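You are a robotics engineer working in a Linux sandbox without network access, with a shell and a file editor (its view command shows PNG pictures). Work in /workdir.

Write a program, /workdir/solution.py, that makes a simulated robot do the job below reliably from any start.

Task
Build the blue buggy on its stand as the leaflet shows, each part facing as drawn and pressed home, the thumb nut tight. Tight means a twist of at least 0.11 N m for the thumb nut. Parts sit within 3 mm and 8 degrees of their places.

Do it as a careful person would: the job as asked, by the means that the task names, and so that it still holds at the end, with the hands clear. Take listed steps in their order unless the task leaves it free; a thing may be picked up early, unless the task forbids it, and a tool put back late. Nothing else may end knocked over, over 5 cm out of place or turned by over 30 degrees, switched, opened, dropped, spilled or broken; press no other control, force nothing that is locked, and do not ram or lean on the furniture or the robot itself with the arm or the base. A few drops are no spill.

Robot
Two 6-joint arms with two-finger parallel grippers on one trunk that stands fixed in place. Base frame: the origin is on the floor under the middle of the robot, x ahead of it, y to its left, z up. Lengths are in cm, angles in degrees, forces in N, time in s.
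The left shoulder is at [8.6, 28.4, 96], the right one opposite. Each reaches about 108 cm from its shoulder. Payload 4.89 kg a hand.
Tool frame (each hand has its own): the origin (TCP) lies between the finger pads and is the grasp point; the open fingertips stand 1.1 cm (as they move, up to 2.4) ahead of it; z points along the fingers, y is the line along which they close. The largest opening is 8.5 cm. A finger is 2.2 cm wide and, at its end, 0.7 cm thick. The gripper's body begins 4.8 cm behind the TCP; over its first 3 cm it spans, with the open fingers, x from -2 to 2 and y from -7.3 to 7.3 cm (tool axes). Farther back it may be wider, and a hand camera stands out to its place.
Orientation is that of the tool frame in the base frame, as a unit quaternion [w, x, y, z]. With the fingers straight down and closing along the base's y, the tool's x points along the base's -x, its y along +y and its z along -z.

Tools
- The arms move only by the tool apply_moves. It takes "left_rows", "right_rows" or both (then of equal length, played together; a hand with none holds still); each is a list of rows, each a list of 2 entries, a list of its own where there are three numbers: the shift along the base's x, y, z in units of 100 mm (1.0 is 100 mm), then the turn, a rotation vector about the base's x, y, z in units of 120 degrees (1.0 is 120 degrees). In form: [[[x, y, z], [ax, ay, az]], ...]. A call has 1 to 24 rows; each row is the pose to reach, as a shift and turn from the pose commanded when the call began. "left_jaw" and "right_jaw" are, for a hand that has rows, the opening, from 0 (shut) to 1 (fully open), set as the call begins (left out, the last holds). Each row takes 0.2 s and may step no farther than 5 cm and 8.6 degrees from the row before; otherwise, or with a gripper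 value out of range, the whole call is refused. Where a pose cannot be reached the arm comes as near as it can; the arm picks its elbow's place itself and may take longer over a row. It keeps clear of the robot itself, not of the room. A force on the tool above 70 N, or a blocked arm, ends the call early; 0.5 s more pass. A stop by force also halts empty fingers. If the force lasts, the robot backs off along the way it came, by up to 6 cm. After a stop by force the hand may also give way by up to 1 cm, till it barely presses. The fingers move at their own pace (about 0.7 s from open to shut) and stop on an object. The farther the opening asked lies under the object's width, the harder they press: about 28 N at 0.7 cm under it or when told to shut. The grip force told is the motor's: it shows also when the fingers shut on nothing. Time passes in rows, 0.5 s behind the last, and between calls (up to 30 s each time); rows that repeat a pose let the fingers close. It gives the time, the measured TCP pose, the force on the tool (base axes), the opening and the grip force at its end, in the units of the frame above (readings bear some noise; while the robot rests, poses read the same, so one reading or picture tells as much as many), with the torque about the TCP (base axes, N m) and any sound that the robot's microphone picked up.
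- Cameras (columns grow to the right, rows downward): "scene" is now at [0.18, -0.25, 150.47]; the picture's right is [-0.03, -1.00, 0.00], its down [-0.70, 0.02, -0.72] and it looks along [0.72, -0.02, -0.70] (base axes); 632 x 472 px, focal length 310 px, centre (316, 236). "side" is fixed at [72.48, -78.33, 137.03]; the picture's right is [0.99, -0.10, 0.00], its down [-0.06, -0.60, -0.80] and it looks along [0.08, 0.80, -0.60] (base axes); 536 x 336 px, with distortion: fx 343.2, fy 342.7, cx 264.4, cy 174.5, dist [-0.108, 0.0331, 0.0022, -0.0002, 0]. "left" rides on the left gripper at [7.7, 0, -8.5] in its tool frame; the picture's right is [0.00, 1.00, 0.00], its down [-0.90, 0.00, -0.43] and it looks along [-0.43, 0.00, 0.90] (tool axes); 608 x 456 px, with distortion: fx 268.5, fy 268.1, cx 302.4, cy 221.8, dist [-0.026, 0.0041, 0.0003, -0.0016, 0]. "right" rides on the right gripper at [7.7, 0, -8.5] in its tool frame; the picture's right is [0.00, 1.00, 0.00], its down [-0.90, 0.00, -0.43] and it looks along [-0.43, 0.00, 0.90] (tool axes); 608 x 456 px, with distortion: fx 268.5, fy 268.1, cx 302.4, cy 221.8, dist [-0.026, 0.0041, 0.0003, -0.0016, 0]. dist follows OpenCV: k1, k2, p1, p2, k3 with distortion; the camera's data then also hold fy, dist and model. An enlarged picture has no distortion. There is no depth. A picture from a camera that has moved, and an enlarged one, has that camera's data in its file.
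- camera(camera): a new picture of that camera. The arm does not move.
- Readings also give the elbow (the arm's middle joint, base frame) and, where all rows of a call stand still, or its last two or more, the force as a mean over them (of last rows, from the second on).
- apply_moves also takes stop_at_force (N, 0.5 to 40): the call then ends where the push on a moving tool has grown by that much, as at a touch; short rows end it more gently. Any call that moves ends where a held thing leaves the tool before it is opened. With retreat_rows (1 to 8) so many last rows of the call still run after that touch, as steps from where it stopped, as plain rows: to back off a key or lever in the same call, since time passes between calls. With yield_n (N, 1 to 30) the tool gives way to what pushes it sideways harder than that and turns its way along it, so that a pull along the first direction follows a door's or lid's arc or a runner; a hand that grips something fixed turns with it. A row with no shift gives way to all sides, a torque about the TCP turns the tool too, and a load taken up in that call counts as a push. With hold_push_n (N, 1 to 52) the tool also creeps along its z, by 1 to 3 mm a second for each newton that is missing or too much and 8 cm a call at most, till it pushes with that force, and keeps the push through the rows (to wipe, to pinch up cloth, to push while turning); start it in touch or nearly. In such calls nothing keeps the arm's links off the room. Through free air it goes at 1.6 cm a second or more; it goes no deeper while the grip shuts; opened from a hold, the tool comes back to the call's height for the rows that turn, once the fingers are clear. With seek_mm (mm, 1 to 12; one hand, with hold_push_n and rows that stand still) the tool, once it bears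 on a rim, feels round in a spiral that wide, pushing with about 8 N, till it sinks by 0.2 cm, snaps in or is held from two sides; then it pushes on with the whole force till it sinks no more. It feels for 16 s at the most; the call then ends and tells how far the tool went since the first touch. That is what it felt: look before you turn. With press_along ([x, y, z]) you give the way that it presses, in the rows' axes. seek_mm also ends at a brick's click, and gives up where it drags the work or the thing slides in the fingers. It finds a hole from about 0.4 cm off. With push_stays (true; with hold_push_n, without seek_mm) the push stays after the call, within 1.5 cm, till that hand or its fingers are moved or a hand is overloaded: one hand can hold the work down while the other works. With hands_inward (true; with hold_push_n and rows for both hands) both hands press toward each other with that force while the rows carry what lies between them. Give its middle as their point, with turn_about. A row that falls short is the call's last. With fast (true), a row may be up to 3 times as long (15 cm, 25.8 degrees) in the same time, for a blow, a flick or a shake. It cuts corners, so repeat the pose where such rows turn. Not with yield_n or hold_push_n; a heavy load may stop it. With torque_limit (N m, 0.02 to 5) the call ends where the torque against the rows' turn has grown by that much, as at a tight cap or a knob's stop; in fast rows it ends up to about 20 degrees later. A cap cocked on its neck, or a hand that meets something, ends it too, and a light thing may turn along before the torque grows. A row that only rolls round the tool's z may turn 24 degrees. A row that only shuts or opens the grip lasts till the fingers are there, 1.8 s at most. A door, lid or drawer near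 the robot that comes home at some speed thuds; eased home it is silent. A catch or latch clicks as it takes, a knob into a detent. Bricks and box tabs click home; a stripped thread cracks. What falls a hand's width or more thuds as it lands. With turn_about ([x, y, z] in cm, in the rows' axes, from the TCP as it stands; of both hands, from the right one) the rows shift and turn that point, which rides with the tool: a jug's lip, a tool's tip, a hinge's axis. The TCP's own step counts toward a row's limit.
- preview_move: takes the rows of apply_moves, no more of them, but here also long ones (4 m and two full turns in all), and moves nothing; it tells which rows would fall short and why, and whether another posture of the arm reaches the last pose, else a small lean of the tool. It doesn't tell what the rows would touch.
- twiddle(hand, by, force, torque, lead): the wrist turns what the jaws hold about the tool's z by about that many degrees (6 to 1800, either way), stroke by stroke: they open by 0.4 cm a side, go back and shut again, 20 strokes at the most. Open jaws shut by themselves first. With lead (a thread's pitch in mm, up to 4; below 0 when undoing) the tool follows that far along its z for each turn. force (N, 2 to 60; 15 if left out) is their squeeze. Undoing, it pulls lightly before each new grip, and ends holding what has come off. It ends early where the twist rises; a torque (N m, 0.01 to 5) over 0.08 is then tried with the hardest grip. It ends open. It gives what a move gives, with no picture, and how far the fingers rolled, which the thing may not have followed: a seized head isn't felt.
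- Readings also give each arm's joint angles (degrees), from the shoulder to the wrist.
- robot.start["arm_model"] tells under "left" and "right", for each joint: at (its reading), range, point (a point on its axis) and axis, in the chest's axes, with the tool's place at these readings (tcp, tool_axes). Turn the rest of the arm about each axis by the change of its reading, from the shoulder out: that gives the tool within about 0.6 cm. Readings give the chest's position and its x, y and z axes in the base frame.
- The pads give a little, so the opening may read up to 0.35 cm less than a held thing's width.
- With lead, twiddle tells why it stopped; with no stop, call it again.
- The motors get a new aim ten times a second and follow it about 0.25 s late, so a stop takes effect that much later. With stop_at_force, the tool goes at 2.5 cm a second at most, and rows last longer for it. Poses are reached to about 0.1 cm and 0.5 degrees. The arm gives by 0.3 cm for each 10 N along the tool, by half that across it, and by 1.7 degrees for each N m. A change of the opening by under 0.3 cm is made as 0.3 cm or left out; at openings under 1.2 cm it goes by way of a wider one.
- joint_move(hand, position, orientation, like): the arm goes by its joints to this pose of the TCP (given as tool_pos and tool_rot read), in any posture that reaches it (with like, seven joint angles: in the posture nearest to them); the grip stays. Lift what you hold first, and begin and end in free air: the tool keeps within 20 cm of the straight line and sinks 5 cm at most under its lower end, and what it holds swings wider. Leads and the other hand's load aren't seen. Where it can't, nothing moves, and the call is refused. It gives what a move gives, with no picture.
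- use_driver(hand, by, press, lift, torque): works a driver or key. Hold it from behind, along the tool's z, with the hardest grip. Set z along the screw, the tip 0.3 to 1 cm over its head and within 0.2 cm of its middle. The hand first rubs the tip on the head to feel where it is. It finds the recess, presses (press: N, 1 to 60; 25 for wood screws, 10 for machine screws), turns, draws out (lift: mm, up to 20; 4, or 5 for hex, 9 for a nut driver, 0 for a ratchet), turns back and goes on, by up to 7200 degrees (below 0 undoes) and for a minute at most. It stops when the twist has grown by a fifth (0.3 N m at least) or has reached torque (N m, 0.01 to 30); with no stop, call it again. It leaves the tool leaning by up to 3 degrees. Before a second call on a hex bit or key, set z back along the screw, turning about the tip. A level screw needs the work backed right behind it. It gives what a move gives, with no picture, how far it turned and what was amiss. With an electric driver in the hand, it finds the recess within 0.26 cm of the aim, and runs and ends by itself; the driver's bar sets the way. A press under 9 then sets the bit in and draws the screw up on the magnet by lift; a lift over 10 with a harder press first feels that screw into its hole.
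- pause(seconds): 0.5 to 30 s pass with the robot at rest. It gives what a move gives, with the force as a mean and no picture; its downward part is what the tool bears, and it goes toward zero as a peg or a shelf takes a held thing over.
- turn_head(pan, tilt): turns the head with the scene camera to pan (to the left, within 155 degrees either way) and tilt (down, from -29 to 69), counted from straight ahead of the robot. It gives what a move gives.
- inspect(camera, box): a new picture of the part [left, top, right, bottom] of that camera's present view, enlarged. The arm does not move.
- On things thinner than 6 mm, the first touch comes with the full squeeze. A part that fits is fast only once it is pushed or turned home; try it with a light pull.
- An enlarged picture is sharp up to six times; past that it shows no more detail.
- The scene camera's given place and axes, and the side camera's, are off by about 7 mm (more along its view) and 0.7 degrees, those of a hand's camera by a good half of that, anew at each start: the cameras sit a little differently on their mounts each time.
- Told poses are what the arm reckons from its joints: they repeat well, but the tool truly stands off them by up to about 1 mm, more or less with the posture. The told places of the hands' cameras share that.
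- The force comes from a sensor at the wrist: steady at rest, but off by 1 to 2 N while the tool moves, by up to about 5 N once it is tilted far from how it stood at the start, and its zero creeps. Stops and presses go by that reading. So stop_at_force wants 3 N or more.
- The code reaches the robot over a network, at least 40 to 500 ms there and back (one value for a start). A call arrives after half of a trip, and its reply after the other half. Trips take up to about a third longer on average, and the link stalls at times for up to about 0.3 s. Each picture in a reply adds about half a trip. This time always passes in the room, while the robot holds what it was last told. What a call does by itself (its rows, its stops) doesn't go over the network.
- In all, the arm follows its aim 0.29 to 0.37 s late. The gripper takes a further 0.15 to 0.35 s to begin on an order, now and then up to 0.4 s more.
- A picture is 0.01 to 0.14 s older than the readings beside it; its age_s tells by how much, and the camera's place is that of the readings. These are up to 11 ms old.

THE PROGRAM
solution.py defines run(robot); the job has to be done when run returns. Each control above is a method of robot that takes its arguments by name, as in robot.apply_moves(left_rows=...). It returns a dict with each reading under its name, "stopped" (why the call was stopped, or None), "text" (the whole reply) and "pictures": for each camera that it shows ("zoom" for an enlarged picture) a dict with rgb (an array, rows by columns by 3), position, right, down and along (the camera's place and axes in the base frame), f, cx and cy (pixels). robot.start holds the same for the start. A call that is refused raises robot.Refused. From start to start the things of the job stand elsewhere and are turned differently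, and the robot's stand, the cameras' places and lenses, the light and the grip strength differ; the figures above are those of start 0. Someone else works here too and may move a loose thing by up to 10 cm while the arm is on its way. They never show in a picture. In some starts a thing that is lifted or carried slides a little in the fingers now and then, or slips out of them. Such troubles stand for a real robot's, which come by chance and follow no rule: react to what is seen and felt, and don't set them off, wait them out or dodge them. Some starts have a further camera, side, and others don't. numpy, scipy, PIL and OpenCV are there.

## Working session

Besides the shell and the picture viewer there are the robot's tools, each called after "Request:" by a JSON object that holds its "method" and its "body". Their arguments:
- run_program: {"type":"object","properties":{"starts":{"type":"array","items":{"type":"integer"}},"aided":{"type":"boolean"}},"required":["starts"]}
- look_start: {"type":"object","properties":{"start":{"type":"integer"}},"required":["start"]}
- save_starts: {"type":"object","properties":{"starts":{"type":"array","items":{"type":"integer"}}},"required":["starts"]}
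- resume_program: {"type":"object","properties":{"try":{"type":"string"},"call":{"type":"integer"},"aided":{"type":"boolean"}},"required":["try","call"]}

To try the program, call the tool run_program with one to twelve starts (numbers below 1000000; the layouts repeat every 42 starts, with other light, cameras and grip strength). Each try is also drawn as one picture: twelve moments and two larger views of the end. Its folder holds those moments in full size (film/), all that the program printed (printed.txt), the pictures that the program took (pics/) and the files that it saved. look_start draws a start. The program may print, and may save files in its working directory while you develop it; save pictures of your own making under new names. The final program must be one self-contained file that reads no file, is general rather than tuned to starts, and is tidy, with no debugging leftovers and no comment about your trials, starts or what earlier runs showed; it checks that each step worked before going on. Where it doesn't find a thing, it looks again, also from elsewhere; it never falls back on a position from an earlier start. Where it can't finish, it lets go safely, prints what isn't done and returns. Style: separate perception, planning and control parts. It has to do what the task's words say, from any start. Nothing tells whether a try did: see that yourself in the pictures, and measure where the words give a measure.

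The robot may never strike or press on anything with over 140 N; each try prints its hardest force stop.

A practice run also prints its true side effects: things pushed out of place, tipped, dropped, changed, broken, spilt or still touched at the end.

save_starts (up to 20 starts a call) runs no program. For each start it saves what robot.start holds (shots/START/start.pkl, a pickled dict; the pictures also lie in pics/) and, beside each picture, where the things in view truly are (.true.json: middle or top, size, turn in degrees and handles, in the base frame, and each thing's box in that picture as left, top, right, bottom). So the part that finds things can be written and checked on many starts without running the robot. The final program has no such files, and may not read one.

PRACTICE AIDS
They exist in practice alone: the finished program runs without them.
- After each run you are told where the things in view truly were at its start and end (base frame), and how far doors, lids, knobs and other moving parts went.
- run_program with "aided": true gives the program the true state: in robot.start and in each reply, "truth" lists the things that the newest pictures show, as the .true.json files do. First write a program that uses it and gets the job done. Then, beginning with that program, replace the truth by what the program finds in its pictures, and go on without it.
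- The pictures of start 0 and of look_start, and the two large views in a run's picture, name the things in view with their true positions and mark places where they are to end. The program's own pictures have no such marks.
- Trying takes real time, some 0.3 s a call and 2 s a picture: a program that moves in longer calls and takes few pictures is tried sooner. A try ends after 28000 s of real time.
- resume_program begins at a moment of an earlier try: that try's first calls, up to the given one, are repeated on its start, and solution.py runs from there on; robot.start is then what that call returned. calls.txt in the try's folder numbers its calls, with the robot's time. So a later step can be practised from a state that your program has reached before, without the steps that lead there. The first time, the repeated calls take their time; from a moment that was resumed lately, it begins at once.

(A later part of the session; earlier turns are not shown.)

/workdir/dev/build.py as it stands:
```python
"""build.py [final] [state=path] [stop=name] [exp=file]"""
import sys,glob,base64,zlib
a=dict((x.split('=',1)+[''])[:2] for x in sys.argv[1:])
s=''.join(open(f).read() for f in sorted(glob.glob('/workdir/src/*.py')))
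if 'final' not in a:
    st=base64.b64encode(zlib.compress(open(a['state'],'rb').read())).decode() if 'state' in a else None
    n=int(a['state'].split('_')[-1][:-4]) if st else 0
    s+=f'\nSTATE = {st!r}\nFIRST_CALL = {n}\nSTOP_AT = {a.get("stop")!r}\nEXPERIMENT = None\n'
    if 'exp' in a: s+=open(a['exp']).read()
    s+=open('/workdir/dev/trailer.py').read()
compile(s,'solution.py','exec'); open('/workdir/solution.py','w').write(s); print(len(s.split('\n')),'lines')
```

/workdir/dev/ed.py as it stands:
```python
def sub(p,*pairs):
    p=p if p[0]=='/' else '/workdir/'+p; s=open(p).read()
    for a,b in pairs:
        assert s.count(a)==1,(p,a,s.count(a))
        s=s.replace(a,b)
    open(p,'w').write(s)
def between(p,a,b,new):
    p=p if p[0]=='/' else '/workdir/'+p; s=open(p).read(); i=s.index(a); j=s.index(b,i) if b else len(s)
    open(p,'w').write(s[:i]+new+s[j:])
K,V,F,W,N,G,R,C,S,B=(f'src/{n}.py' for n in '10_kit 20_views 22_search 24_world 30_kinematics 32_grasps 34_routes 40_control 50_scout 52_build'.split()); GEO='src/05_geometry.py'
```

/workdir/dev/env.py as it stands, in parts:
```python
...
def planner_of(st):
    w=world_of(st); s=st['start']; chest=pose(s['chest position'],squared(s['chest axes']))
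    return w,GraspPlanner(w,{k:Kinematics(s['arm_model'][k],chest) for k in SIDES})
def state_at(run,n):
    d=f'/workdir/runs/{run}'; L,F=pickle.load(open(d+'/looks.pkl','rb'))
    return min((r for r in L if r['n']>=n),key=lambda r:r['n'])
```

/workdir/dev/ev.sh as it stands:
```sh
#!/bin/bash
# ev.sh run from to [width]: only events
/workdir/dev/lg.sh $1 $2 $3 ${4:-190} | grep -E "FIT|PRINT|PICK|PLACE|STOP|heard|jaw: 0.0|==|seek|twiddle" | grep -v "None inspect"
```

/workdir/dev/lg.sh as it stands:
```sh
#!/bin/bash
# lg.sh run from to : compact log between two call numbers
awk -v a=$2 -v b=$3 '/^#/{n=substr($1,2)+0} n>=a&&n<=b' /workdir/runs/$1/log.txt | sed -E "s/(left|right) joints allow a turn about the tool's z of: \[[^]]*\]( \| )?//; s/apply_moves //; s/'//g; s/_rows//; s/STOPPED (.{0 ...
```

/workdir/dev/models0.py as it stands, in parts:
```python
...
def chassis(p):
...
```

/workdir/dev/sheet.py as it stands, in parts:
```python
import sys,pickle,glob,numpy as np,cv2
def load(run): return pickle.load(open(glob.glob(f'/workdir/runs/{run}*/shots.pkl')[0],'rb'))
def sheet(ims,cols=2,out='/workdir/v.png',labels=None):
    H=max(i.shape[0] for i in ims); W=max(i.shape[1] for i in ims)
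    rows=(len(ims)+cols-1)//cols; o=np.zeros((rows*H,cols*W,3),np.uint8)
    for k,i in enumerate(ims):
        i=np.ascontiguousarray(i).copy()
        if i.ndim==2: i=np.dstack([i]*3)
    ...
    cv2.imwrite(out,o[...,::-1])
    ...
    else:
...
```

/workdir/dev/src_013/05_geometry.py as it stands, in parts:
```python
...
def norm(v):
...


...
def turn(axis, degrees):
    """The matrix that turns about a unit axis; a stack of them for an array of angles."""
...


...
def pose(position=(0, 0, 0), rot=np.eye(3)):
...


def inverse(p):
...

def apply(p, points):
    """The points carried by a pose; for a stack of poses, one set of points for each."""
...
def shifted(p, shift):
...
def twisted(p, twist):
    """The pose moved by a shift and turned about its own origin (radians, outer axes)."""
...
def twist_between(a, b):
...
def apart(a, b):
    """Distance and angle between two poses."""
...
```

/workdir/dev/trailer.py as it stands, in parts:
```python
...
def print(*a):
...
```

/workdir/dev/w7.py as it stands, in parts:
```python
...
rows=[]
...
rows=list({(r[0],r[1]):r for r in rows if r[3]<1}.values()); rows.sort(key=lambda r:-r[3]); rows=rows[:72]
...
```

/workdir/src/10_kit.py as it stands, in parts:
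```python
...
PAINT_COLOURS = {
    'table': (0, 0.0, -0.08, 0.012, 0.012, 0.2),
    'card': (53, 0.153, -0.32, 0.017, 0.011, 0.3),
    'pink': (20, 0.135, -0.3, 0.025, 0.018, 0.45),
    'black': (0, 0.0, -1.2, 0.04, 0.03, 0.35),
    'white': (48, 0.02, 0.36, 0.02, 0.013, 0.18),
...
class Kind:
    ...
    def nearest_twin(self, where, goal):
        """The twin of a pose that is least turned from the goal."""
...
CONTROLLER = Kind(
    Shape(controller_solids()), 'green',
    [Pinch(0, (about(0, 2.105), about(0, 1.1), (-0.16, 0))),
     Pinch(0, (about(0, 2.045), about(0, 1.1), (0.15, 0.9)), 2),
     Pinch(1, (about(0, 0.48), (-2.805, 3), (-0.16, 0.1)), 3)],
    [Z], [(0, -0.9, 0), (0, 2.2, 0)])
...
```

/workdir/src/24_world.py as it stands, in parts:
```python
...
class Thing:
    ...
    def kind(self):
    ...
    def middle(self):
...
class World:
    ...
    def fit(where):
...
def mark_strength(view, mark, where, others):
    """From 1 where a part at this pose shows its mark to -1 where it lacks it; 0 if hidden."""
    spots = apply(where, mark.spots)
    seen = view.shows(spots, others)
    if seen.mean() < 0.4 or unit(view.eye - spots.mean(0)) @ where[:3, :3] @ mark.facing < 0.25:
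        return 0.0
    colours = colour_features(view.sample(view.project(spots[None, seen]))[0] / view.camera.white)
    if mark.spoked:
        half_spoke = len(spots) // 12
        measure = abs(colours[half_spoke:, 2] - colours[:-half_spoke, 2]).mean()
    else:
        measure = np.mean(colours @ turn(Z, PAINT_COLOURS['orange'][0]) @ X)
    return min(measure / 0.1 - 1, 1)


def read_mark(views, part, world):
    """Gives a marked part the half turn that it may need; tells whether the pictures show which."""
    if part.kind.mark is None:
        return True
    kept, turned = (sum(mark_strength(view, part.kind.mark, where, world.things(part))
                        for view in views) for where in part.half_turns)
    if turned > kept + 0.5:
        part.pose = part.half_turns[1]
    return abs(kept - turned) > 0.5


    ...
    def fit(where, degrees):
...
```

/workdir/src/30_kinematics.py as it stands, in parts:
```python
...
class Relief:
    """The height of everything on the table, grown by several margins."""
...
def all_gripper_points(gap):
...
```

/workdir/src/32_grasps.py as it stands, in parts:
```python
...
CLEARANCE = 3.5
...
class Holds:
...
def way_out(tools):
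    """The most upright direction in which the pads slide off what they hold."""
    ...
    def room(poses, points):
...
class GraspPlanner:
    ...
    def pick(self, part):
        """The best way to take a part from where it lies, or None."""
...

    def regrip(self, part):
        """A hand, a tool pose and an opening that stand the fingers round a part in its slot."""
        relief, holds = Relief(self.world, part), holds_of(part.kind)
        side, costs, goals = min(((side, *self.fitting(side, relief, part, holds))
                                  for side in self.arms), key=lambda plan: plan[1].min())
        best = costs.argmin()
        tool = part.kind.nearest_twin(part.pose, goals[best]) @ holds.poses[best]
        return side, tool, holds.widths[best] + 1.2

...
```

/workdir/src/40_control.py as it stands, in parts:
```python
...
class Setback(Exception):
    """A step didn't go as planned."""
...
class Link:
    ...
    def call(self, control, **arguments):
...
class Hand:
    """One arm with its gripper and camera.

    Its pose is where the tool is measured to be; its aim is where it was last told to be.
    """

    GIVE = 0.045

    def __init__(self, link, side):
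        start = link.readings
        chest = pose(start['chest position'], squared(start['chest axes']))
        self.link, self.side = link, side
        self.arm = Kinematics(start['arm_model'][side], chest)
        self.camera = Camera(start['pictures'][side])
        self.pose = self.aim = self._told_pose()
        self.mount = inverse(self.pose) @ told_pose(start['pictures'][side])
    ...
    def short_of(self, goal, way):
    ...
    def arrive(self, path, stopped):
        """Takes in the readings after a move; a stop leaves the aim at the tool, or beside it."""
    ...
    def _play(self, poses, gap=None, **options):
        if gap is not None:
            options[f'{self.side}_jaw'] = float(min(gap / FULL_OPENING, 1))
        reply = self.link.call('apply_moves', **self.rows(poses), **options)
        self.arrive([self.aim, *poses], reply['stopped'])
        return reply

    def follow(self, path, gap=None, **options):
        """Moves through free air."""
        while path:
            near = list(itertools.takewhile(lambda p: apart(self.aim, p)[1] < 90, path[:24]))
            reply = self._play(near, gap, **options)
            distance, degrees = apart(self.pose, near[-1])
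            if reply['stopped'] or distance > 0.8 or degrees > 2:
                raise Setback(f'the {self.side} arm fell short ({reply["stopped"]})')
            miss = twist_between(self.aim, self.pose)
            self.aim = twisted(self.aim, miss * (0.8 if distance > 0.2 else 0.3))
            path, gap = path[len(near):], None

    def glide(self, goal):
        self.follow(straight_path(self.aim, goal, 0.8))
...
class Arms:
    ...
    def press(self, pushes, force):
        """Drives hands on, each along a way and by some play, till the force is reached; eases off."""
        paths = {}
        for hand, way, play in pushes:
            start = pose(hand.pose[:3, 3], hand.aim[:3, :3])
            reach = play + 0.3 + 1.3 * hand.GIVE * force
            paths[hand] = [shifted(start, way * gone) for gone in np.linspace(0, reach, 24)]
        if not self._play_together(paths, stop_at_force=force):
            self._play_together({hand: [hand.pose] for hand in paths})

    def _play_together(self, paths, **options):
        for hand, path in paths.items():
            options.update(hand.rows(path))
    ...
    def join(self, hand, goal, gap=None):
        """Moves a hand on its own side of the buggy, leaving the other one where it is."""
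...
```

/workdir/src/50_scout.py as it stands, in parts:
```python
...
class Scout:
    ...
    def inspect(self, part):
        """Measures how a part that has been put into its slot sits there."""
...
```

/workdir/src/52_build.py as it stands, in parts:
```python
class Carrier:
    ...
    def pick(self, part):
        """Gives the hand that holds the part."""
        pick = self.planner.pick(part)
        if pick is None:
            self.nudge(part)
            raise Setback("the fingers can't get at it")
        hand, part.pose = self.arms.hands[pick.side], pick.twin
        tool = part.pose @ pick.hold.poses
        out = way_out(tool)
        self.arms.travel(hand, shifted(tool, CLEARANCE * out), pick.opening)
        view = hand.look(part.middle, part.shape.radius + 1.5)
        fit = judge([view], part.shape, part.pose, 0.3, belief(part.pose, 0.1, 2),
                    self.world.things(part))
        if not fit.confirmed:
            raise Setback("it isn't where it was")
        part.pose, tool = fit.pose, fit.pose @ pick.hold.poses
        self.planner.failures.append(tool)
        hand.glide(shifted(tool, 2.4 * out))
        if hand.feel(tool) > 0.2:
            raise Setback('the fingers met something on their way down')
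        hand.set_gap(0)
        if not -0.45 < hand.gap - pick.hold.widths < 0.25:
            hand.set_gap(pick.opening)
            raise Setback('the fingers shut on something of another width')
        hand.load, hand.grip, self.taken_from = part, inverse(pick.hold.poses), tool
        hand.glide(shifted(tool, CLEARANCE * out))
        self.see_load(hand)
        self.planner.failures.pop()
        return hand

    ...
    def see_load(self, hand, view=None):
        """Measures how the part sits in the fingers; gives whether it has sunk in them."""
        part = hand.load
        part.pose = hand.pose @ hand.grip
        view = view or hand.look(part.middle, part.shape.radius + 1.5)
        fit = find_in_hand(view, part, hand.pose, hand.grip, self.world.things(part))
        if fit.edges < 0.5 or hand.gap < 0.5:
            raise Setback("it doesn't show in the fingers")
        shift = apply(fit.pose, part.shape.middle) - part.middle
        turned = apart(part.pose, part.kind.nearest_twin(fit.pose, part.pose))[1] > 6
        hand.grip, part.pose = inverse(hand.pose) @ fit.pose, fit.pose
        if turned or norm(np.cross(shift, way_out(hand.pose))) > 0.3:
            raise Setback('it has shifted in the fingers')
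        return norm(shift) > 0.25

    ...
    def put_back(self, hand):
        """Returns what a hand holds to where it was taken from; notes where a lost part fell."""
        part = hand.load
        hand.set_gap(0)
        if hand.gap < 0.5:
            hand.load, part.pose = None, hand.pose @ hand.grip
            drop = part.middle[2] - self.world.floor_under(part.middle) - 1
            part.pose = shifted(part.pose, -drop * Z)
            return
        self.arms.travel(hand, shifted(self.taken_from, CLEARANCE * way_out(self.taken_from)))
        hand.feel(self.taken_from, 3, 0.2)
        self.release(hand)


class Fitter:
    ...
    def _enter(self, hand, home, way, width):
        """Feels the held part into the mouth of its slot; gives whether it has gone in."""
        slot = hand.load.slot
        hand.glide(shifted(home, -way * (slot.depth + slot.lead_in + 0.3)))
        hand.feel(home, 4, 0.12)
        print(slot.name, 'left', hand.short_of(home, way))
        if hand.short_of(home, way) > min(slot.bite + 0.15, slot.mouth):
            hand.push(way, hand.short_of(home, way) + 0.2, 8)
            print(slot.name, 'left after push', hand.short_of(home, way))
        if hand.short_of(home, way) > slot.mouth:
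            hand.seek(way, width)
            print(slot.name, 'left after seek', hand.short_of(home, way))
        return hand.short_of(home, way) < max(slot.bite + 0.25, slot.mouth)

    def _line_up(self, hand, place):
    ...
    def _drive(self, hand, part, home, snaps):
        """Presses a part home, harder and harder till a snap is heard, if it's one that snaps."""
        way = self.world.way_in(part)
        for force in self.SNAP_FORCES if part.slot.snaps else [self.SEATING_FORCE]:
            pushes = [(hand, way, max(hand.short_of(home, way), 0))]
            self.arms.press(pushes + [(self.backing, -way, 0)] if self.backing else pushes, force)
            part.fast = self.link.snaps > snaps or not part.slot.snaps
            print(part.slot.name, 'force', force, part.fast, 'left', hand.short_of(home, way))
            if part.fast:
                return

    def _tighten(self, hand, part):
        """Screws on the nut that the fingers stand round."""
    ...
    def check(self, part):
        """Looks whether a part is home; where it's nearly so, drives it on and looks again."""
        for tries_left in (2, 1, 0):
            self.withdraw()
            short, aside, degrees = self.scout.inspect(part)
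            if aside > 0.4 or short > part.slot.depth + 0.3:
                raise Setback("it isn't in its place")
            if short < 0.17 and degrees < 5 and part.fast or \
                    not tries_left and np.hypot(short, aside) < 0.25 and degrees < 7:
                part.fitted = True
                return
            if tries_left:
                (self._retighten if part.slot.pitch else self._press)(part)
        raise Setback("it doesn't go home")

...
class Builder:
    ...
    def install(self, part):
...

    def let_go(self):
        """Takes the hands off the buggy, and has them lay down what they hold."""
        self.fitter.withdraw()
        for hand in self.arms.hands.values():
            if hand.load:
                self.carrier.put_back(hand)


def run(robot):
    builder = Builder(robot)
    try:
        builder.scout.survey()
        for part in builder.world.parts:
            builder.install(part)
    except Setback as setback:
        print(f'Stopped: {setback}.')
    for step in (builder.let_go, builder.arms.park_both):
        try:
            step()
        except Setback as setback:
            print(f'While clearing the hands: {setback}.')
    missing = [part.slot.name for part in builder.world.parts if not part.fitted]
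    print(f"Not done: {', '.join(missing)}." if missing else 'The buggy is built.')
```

```bash
cd /workdir/dev; cat > p2.py <<'E'
from ed import *
between(W,"    if mark.spoked:\n","def read_mark(",'''    if not mark.spoked:
        return min(np.mean(colours @ turn(Z, PAINT_COLOURS['orange'][0]) @ X) / 0.1 - 1, 1)
    bright, half = colours[:, 2], len(spots) // 12
    ripple = bright[half:-half] - (bright[2 * half:] + bright[:-2 * half]) / 2
    return min(abs(ripple).mean() / 0.065 - 1, 1)


''')
sub(W,("if turned > kept + 0.5:","if turned > kept + 0.4:"),("return abs(kept - turned) > 0.5","return abs(kept - turned) > 0.4"))

# control
sub(C,('''        reply = self.link.call('apply_moves', **self.rows(poses), **options)
        self.arrive([self.aim, *poses], reply['stopped'])
        return reply
''','''        reply = self.link.call('apply_moves', **self.rows(poses), **options)
        self.arrive([self.aim, *poses], reply['stopped'])
        if gap is None:
            self.check_load()
        return reply

    def check_load(self):
        if self.load and self.gap < self.EMPTY:
            raise Setback('it has slipped out of the fingers')
'''),
("    GIVE = 0.045\n","    GIVE, EMPTY = 0.045, 0.5\n"),
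('''            if reply['stopped'] or distance > 0.8 or degrees > 2:
                raise Setback(f'the {self.side} arm fell short ({reply["stopped"]})')
            miss = twist_between(self.aim, self.pose)
            self.aim = twisted(self.aim, miss * (0.8 if distance > 0.2 else 0.3))
''','''            miss = twist_between(self.aim, self.pose)
            self.aim = twisted(self.aim, miss * (0.8 if distance > 0.2 or degrees > 1 else 0.3))
            if reply['stopped'] or distance > 0.8 or degrees > 4:
                raise Setback(f'the {self.side} arm fell short ({reply["stopped"]})')
'''),
('''            self._play_together({hand: [hand.pose] for hand in paths})
''','''            self._play_together({hand: [hand.pose] for hand in paths})
        for hand in paths:
            hand.check_load()
'''))

# grasps
sub(G,('''    def regrip(self, part):''','''    def way_clear(self, part, tool, width):
        """The least level shift after which a gripped part rises clear of all that is near."""
        if part.middle[2] > self.world.chassis.pose[2, 3]:
            return np.zeros(3)
        relief, body = Relief(self.world, part), apply(part.pose, part.shape.skin_points[:300])
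        ways = turn(Z, np.arange(0, 360, 20)) @ X
        for distance in np.arange(0, 3.1, 0.5):
            free = relief.room(pose(distance * ways + 1.8 * Z), body) >= 2
            for share in (0.5, 1):
                low = shifted(tool, share * distance * ways + 0.3 * Z)
                free &= relief.room(low, all_gripper_points(width)) >= 1
            if free.any():
                return distance * ways[free][np.argmax(ways[free] @ ways[free].sum(0))]
        return np.zeros(3)

    def regrip(self, part):'''))

sub(B,('''        hand.load, hand.grip, self.taken_from = part, inverse(pick.hold.poses), tool
        hand.glide(shifted(tool, CLEARANCE * out))
''','''        aside = self.planner.way_clear(part, tool, pick.hold.widths)
        hand.load, hand.grip, self.taken_from = part, inverse(pick.hold.poses), shifted(tool, aside)
        if aside.any():
            hand.glide(shifted(self.taken_from, 0.3 * Z))
        hand.glide(shifted(self.taken_from, CLEARANCE * out))
'''),
('''        if fit.edges < 0.5 or hand.gap < 0.5:
            raise Setback("it doesn't show in the fingers")
        shift = apply(fit.pose, part.shape.middle) - part.middle
        turned = apart(part.pose, part.kind.nearest_twin(fit.pose, part.pose))[1] > 6
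        hand.grip, part.pose = inverse(hand.pose) @ fit.pose, fit.pose
        if turned or norm(np.cross(shift, way_out(hand.pose))) > 0.3:
''','''        if fit.edges < 0.5 or hand.gap < hand.EMPTY:
            raise Setback("it doesn't show in the fingers")
        before, part.pose = part.pose, fit.pose
        read_mark([view], part, self.world)
        hand.grip = inverse(hand.pose) @ part.pose
        shift = part.middle - apply(before, part.shape.middle)
        turned = apart(before, part.kind.nearest_twin(part.pose, before))[1] > 6
        if turned or norm(np.cross(shift, way_out(hand.pose))) > 0.3:
'''),
("        if hand.gap < 0.5:\n            hand.load, part.pose = None","        if hand.gap < hand.EMPTY:\n            hand.load, part.pose = None"),
('''        return hand.short_of(home, way) < max(slot.bite + 0.25, slot.mouth)
''','''        aside = norm(np.cross((home - hand.pose)[:3, 3], way))
        return aside < 0.5 and hand.short_of(home, way) < max(slot.bite + 0.25, slot.mouth)
'''),
('''            if part.fast:
                return

    def _tighten''','''            if part.fast or hand.short_of(home, way) < -0.7:
                return

    def _tighten'''),
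('''            if aside > 0.4 or short > part.slot.depth + 0.3:
                raise Setback("it isn't in its place")
''','''            if aside > 0.4 or short > part.slot.depth + 0.3 or degrees > 15:
                part.fast = False
                raise Setback("it isn't in its place")
'''),
('''    def let_go(self):''','''    def review(self, part):
        """Looks again whether a part sits as it should, and sees to it if it doesn't."""
        try:
            short, aside, degrees = self.scout.inspect(part)
            part.fitted = np.hypot(short, aside) < 0.27 and degrees < 7
        except Setback:
            part.fitted, part.doubtful = False, True
        if not part.fitted:
            self.install(part)

    def let_go(self):'''),
('''            builder.install(part)
    except''','''            builder.install(part)
        for part in builder.world.parts[:-1]:
            if part.slot.snaps and part.kind is not CONTROLLER:
                builder.review(part)
    except'''),
('''    print(f"Not done: {', '.join(missing)}." if missing else 'The buggy is built.')''',
'''    unsure = [part.slot.name for part in builder.world.parts if part.fitted and not part.fast]
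    if missing:
        print(f"Not done: {', '.join(missing)}.")
    if unsure:
        print(f"In place, but not found to snap home or come tight: {', '.join(unsure)}.")
    if not missing and not unsure:
        print('The buggy is built.')'''))
E
python3 p2.py; grep -n "def shifted" -A6 ../src/05_geometry.py; grep -n "def pose" -A10 ../src/05_geometry.py; grep -n "def apart" -A6 ../src/05_geometry.py; python3 w7.py; cat > w11.py <<'E'
from env import *
for run,n,idx in (('018_start2',968,11),('018_start2',968,12),('018_start0',102,None),('018_start3',110,None),('018_start11',110,None)):
    rec=state_at(run,n); w,pl=planner_of(rec['state'])
    for p in (w.parts if idx is None else [w.parts[idx]]):
        if p.pose is None: continue
        k=pl.pick(p)
        if k is None: print(run,p.slot.name,'none'); continue
        p.pose=k.twin; t=time.time()
        print(run,p.slot.name,p.middle-w.chassis.pose[:3,3],'cost %.1f'%k.cost,pl.way_clear(p,k.twin@k.hold.poses,k.hold.widths),'%.2f'%(time.time()-t))
E
python3 w11.py
```

```text
76:def shifted(p, shift):
77-    return pose(p[..., :3, 3] + shift, p[..., :3, :3])
78-
79-
80-def squared(axes):
81-    """The rotation nearest to three roughly square axes."""
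82-    u, _, v = np.linalg.svd(np.transpose(axes))
59:def pose(position=(0, 0, 0), rot=np.eye(3)):
60-    out = np.zeros(np.broadcast_shapes(np.shape(position)[:-1], np.shape(rot)[:-2]) + (4, 4))
61-    out[..., :3, :3], out[..., :3, 3], out[..., 3, 3] = rot, position, 1
62-    return out
63-
64-
65-def inverse(p):
66-    back = np.swapaxes(p[..., :3, :3], -1, -2)
67-    return pose(-rotate(back, p[..., :3, 3]), back)
68-
69-
99:def apart(a, b):
100-    """Distance and angle between two poses."""
101-    twist = twist_between(a, b)
102-    return norm(twist[:3]), np.degrees(norm(twist[3:]))
103-
104-
105-def sphere_points(count):
363 [  0  10  21  15  14   6   2   0   1   3   0   3   1   1   1   0   3   1   2   5 274]
018_start2 right lamp [-7.21 -5.91  1.6 ] cost 0.3 [0. 0. 0.] 0.00
018_start2 left lamp [-10.9    2.3   -0.13] cost 22.6 [-0.  0.  0.] 0.09
018_start0 right motor [  7.59 -25.94  -3.02] cost 2.6 [-0.  0.  0.] 0.09
018_start0 left motor [ 7.17 25.91 -2.99] cost 2.6 [-0.  0.  0.] 0.07
018_start0 motor clamp [-7.94 23.71 -2.92] cost 0.8 [-0.  0.  0.] 0.09
018_start0 right wheel [  7.71 -15.54  -1.35] cost 2.4 [-0.  0.  0.] 0.08
018_start0 left wheel [ 7.08 15.51 -1.31] cost 2.4 [-0.  0.  0.] 0.06
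018_start0 controller [-0.54 25.22 -2.45] cost 4.9 [-0.  0.  0.] 0.08
018_start0 driver shield [-10.92 -35.12  -3.69] cost 1.5 [-0.  0.  0.] 0.08
018_start0 battery pack [ -3.62 -13.49  -3.15] cost 21.6 [-0.  0.  0.] 0.06
018_start0 receiver [  1.86 -30.45  -3.53] cost 37.0 [-0.  0.  0.] 0.10
018_start0 distance sensor [ 1.15 10.81 -3.32] cost 16.3 [-0.  0.  0.] 0.08
018_start0 right lamp [ -9.94 -11.32  -3.67] cost 12.6 [-0.  0.  0.] 0.06
018_start0 left lamp [-8.4  30.91 -3.75] cost 10.6 [-0.  0.  0.] 0.09
018_start3 right motor [  7.58 -25.91   0.48] cost 2.6 [0. 0. 0.] 0.00
018_start3 left motor [ 6.92 25.33 -3.08] cost 2.7 [-0.  0.  0.] 0.07
018_start3 motor clamp [-8.3  23.92 -2.96] cost 1.3 [-0.  0.  0.] 0.08
018_start3 thumb nut [12.92 -9.87 -3.89] cost 1.8 [-0.  0.  0.] 0.08
018_start3 right wheel [  7.69 -15.51  -1.34] cost 3.7 [-0.  0.  0.] 0.05
018_start3 left wheel [ 6.36 14.97 -1.37] cost 2.4 [-0.  0.  0.] 0.06
018_start3 controller [-0.79 25.03 -2.54] cost 4.9 [-0.  0.  0.] 0.07
018_start3 driver shield [ -7.78 -32.22  -3.69] cost 1.0 [-0.  0.  0.] 0.06
018_start3 battery pack [  2.38 -19.7   -3.15] cost 25.8 [-0.  0.  0.] 0.08
018_start3 receiver [ 12.87 -32.54  -4.  ] cost 29.6 [-0.  0.  0.] 0.08
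018_start3 distance sensor [-1.93 15.5  -2.17] cost 1.7 [-0.  0.  0.] 0.06
018_start3 right lamp [ -9.44 -15.44  -3.47] cost 16.0 [-0.  0.  0.] 0.06
018_start3 left lamp [-13.91  22.18  -4.14] cost 9.0 [-0.  0.  0.] 0.06
018_start11 right motor [ 2.91 -4.39  2.88] cost 2.9 [0. 0. 0.] 0.00
018_start11 left motor [ 4.96 26.37 -3.  ] cost 4.7 [-0.  0.  0.] 0.06
018_start11 motor clamp [-10.25  25.51  -2.87] cost 1.0 [-0.  0.  0.] 0.06
018_start11 thumb nut [ 11.05 -19.43  -3.3 ] cost 11.9 [-0.  0.  0.] 0.06
018_start11 right wheel [  7.67 -15.62  -1.31] cost 4.0 [-0.  0.  0.] 0.06
018_start11 left wheel [ 4.03 16.01 -1.34] cost 2.4 [-0.  0.  0.] 0.06
018_start11 controller [-2.75 26.32 -2.45] cost 4.9 [-0.  0.  0.] 0.06
018_start11 driver shield [ -9.49 -31.44  -3.65] cost 2.6 [-0.  0.  0.] 0.09
018_start11 battery pack [10.57 -9.66 -3.2 ] cost 31.6 [-0.  0.  0.] 0.06
018_start11 receiver [  9.04 -32.02  -4.  ] cost 39.3 [-0.  0.  0.] 0.06
018_start11 distance sensor [ 4.39 21.03 -3.36] cost 23.6 [-0.  0.  0.] 0.06
018_start11 right lamp [-9.47 -8.1  -4.01] cost 7.7 [-0.  0.  0.] 0.06
018_start11 left lamp none
```

```bash
cd /workdir/dev; cat > p3.py <<'E'
from ed import *
sub(B,("        read_mark([view], part, self.world)\n","        if not part.unread:\n            read_mark([view], part, self.world)\n"))
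E
python3 p3.py; ./ev.sh 018_start2 955 975 170; cat > w11.py <<'E'
from env import *
for run,n,idx in (('018_start2',962,12),('018_start2',966,12)):
    rec=state_at(run,n); w,pl=planner_of(rec['state']); p=w.parts[idx]
    k=pl.pick(p)
    p.pose=k.twin; t=time.time()
    print(run,rec['n'],p.slot.name,apply(inverse(w.chassis.pose),p.middle),'cost %.1f'%k.cost,pl.way_clear(p,k.twin@k.hold.poses,k.hold.widths),'%.2f'%(time.time()-t))
E
python3 w11.py
```

```text
   FIT find_near lamp [959, 962] e0.74 p0.44 n532 [73.27 10.43 75.3 ] up [-0.   -0.81 -0.59] [  -0.32   -0.1    -0.41 -113.37    4.36  -78.71]
   MISFIT left lamp [ -5.11   1.82 134.79] [  -1.86    1.32   -6.1  -111.42  -67.6    34.45]
   PICK left lamp left cost 33.8 hold 3.2 w 1.73 open 3.2 tilt 21 at [ 0.04 -2.61 -0.08]
   FIT pick lamp [967] e0.82 p0.25 n208 [73.24 10.42 75.27] up [-0.   -0.81 -0.59] [-0.02 -0.01 -0.03  0.03 -0.01  0.23]
#970 2684.3 {left: 1, left_jaw: 0.0} -> [71.31, 10.88, 76.97] F[-0.6, 0.3, 0.9] gap 1.77  
   FIT find_in_hand lamp [972] e0.70 p0.26 n183 [73.31 10.47 78.74] up [-0.   -0.81 -0.59] [ 0.   -0.01  0.03 -0.32  0.06  0.4 ]
   PLACE slot=False [80.13 40.32 74.89] up [ 0. -1.  0.] tilt 15Traceback (most recent call last):
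  File "/workdir/dev/w11.py", line 5, in <module>
    p.pose=k.twin; t=time.time()
           ^^^^^^
AttributeError: 'NoneType' object has no attribute 'twin'
```

```bash
cd /workdir/dev; cat > w11.py <<'E'
from env import *
for run,n,idx in (('018_start2',967,12),):
    rec=state_at(run,n); w,pl=planner_of(rec['state']); p=w.parts[idx]
    k=pl.pick(p)
    p.pose=k.twin; t=time.time()
    print(run,rec['n'],p.slot.name,apply(inverse(w.chassis.pose),p.middle),'cost %.1f'%k.cost,pl.way_clear(p,k.twin@k.hold.poses,k.hold.widths),'%.2f'%(time.time()-t))
    b=apply(inverse(w.chassis.pose)@p.pose,p.shape.skin_points[:300]); print(b.min(0),b.max(0))
E
python3 w11.py; cd ..; python3 dev/build.py
```

```text
018_start2 967 left lamp [-9.99  4.92 -3.48] cost 37.9 [-0.94  0.34  0.  ] 0.09
[-11.43   4.16  -4.65] [-8.72  6.15 -2.41]
2848 lines
```

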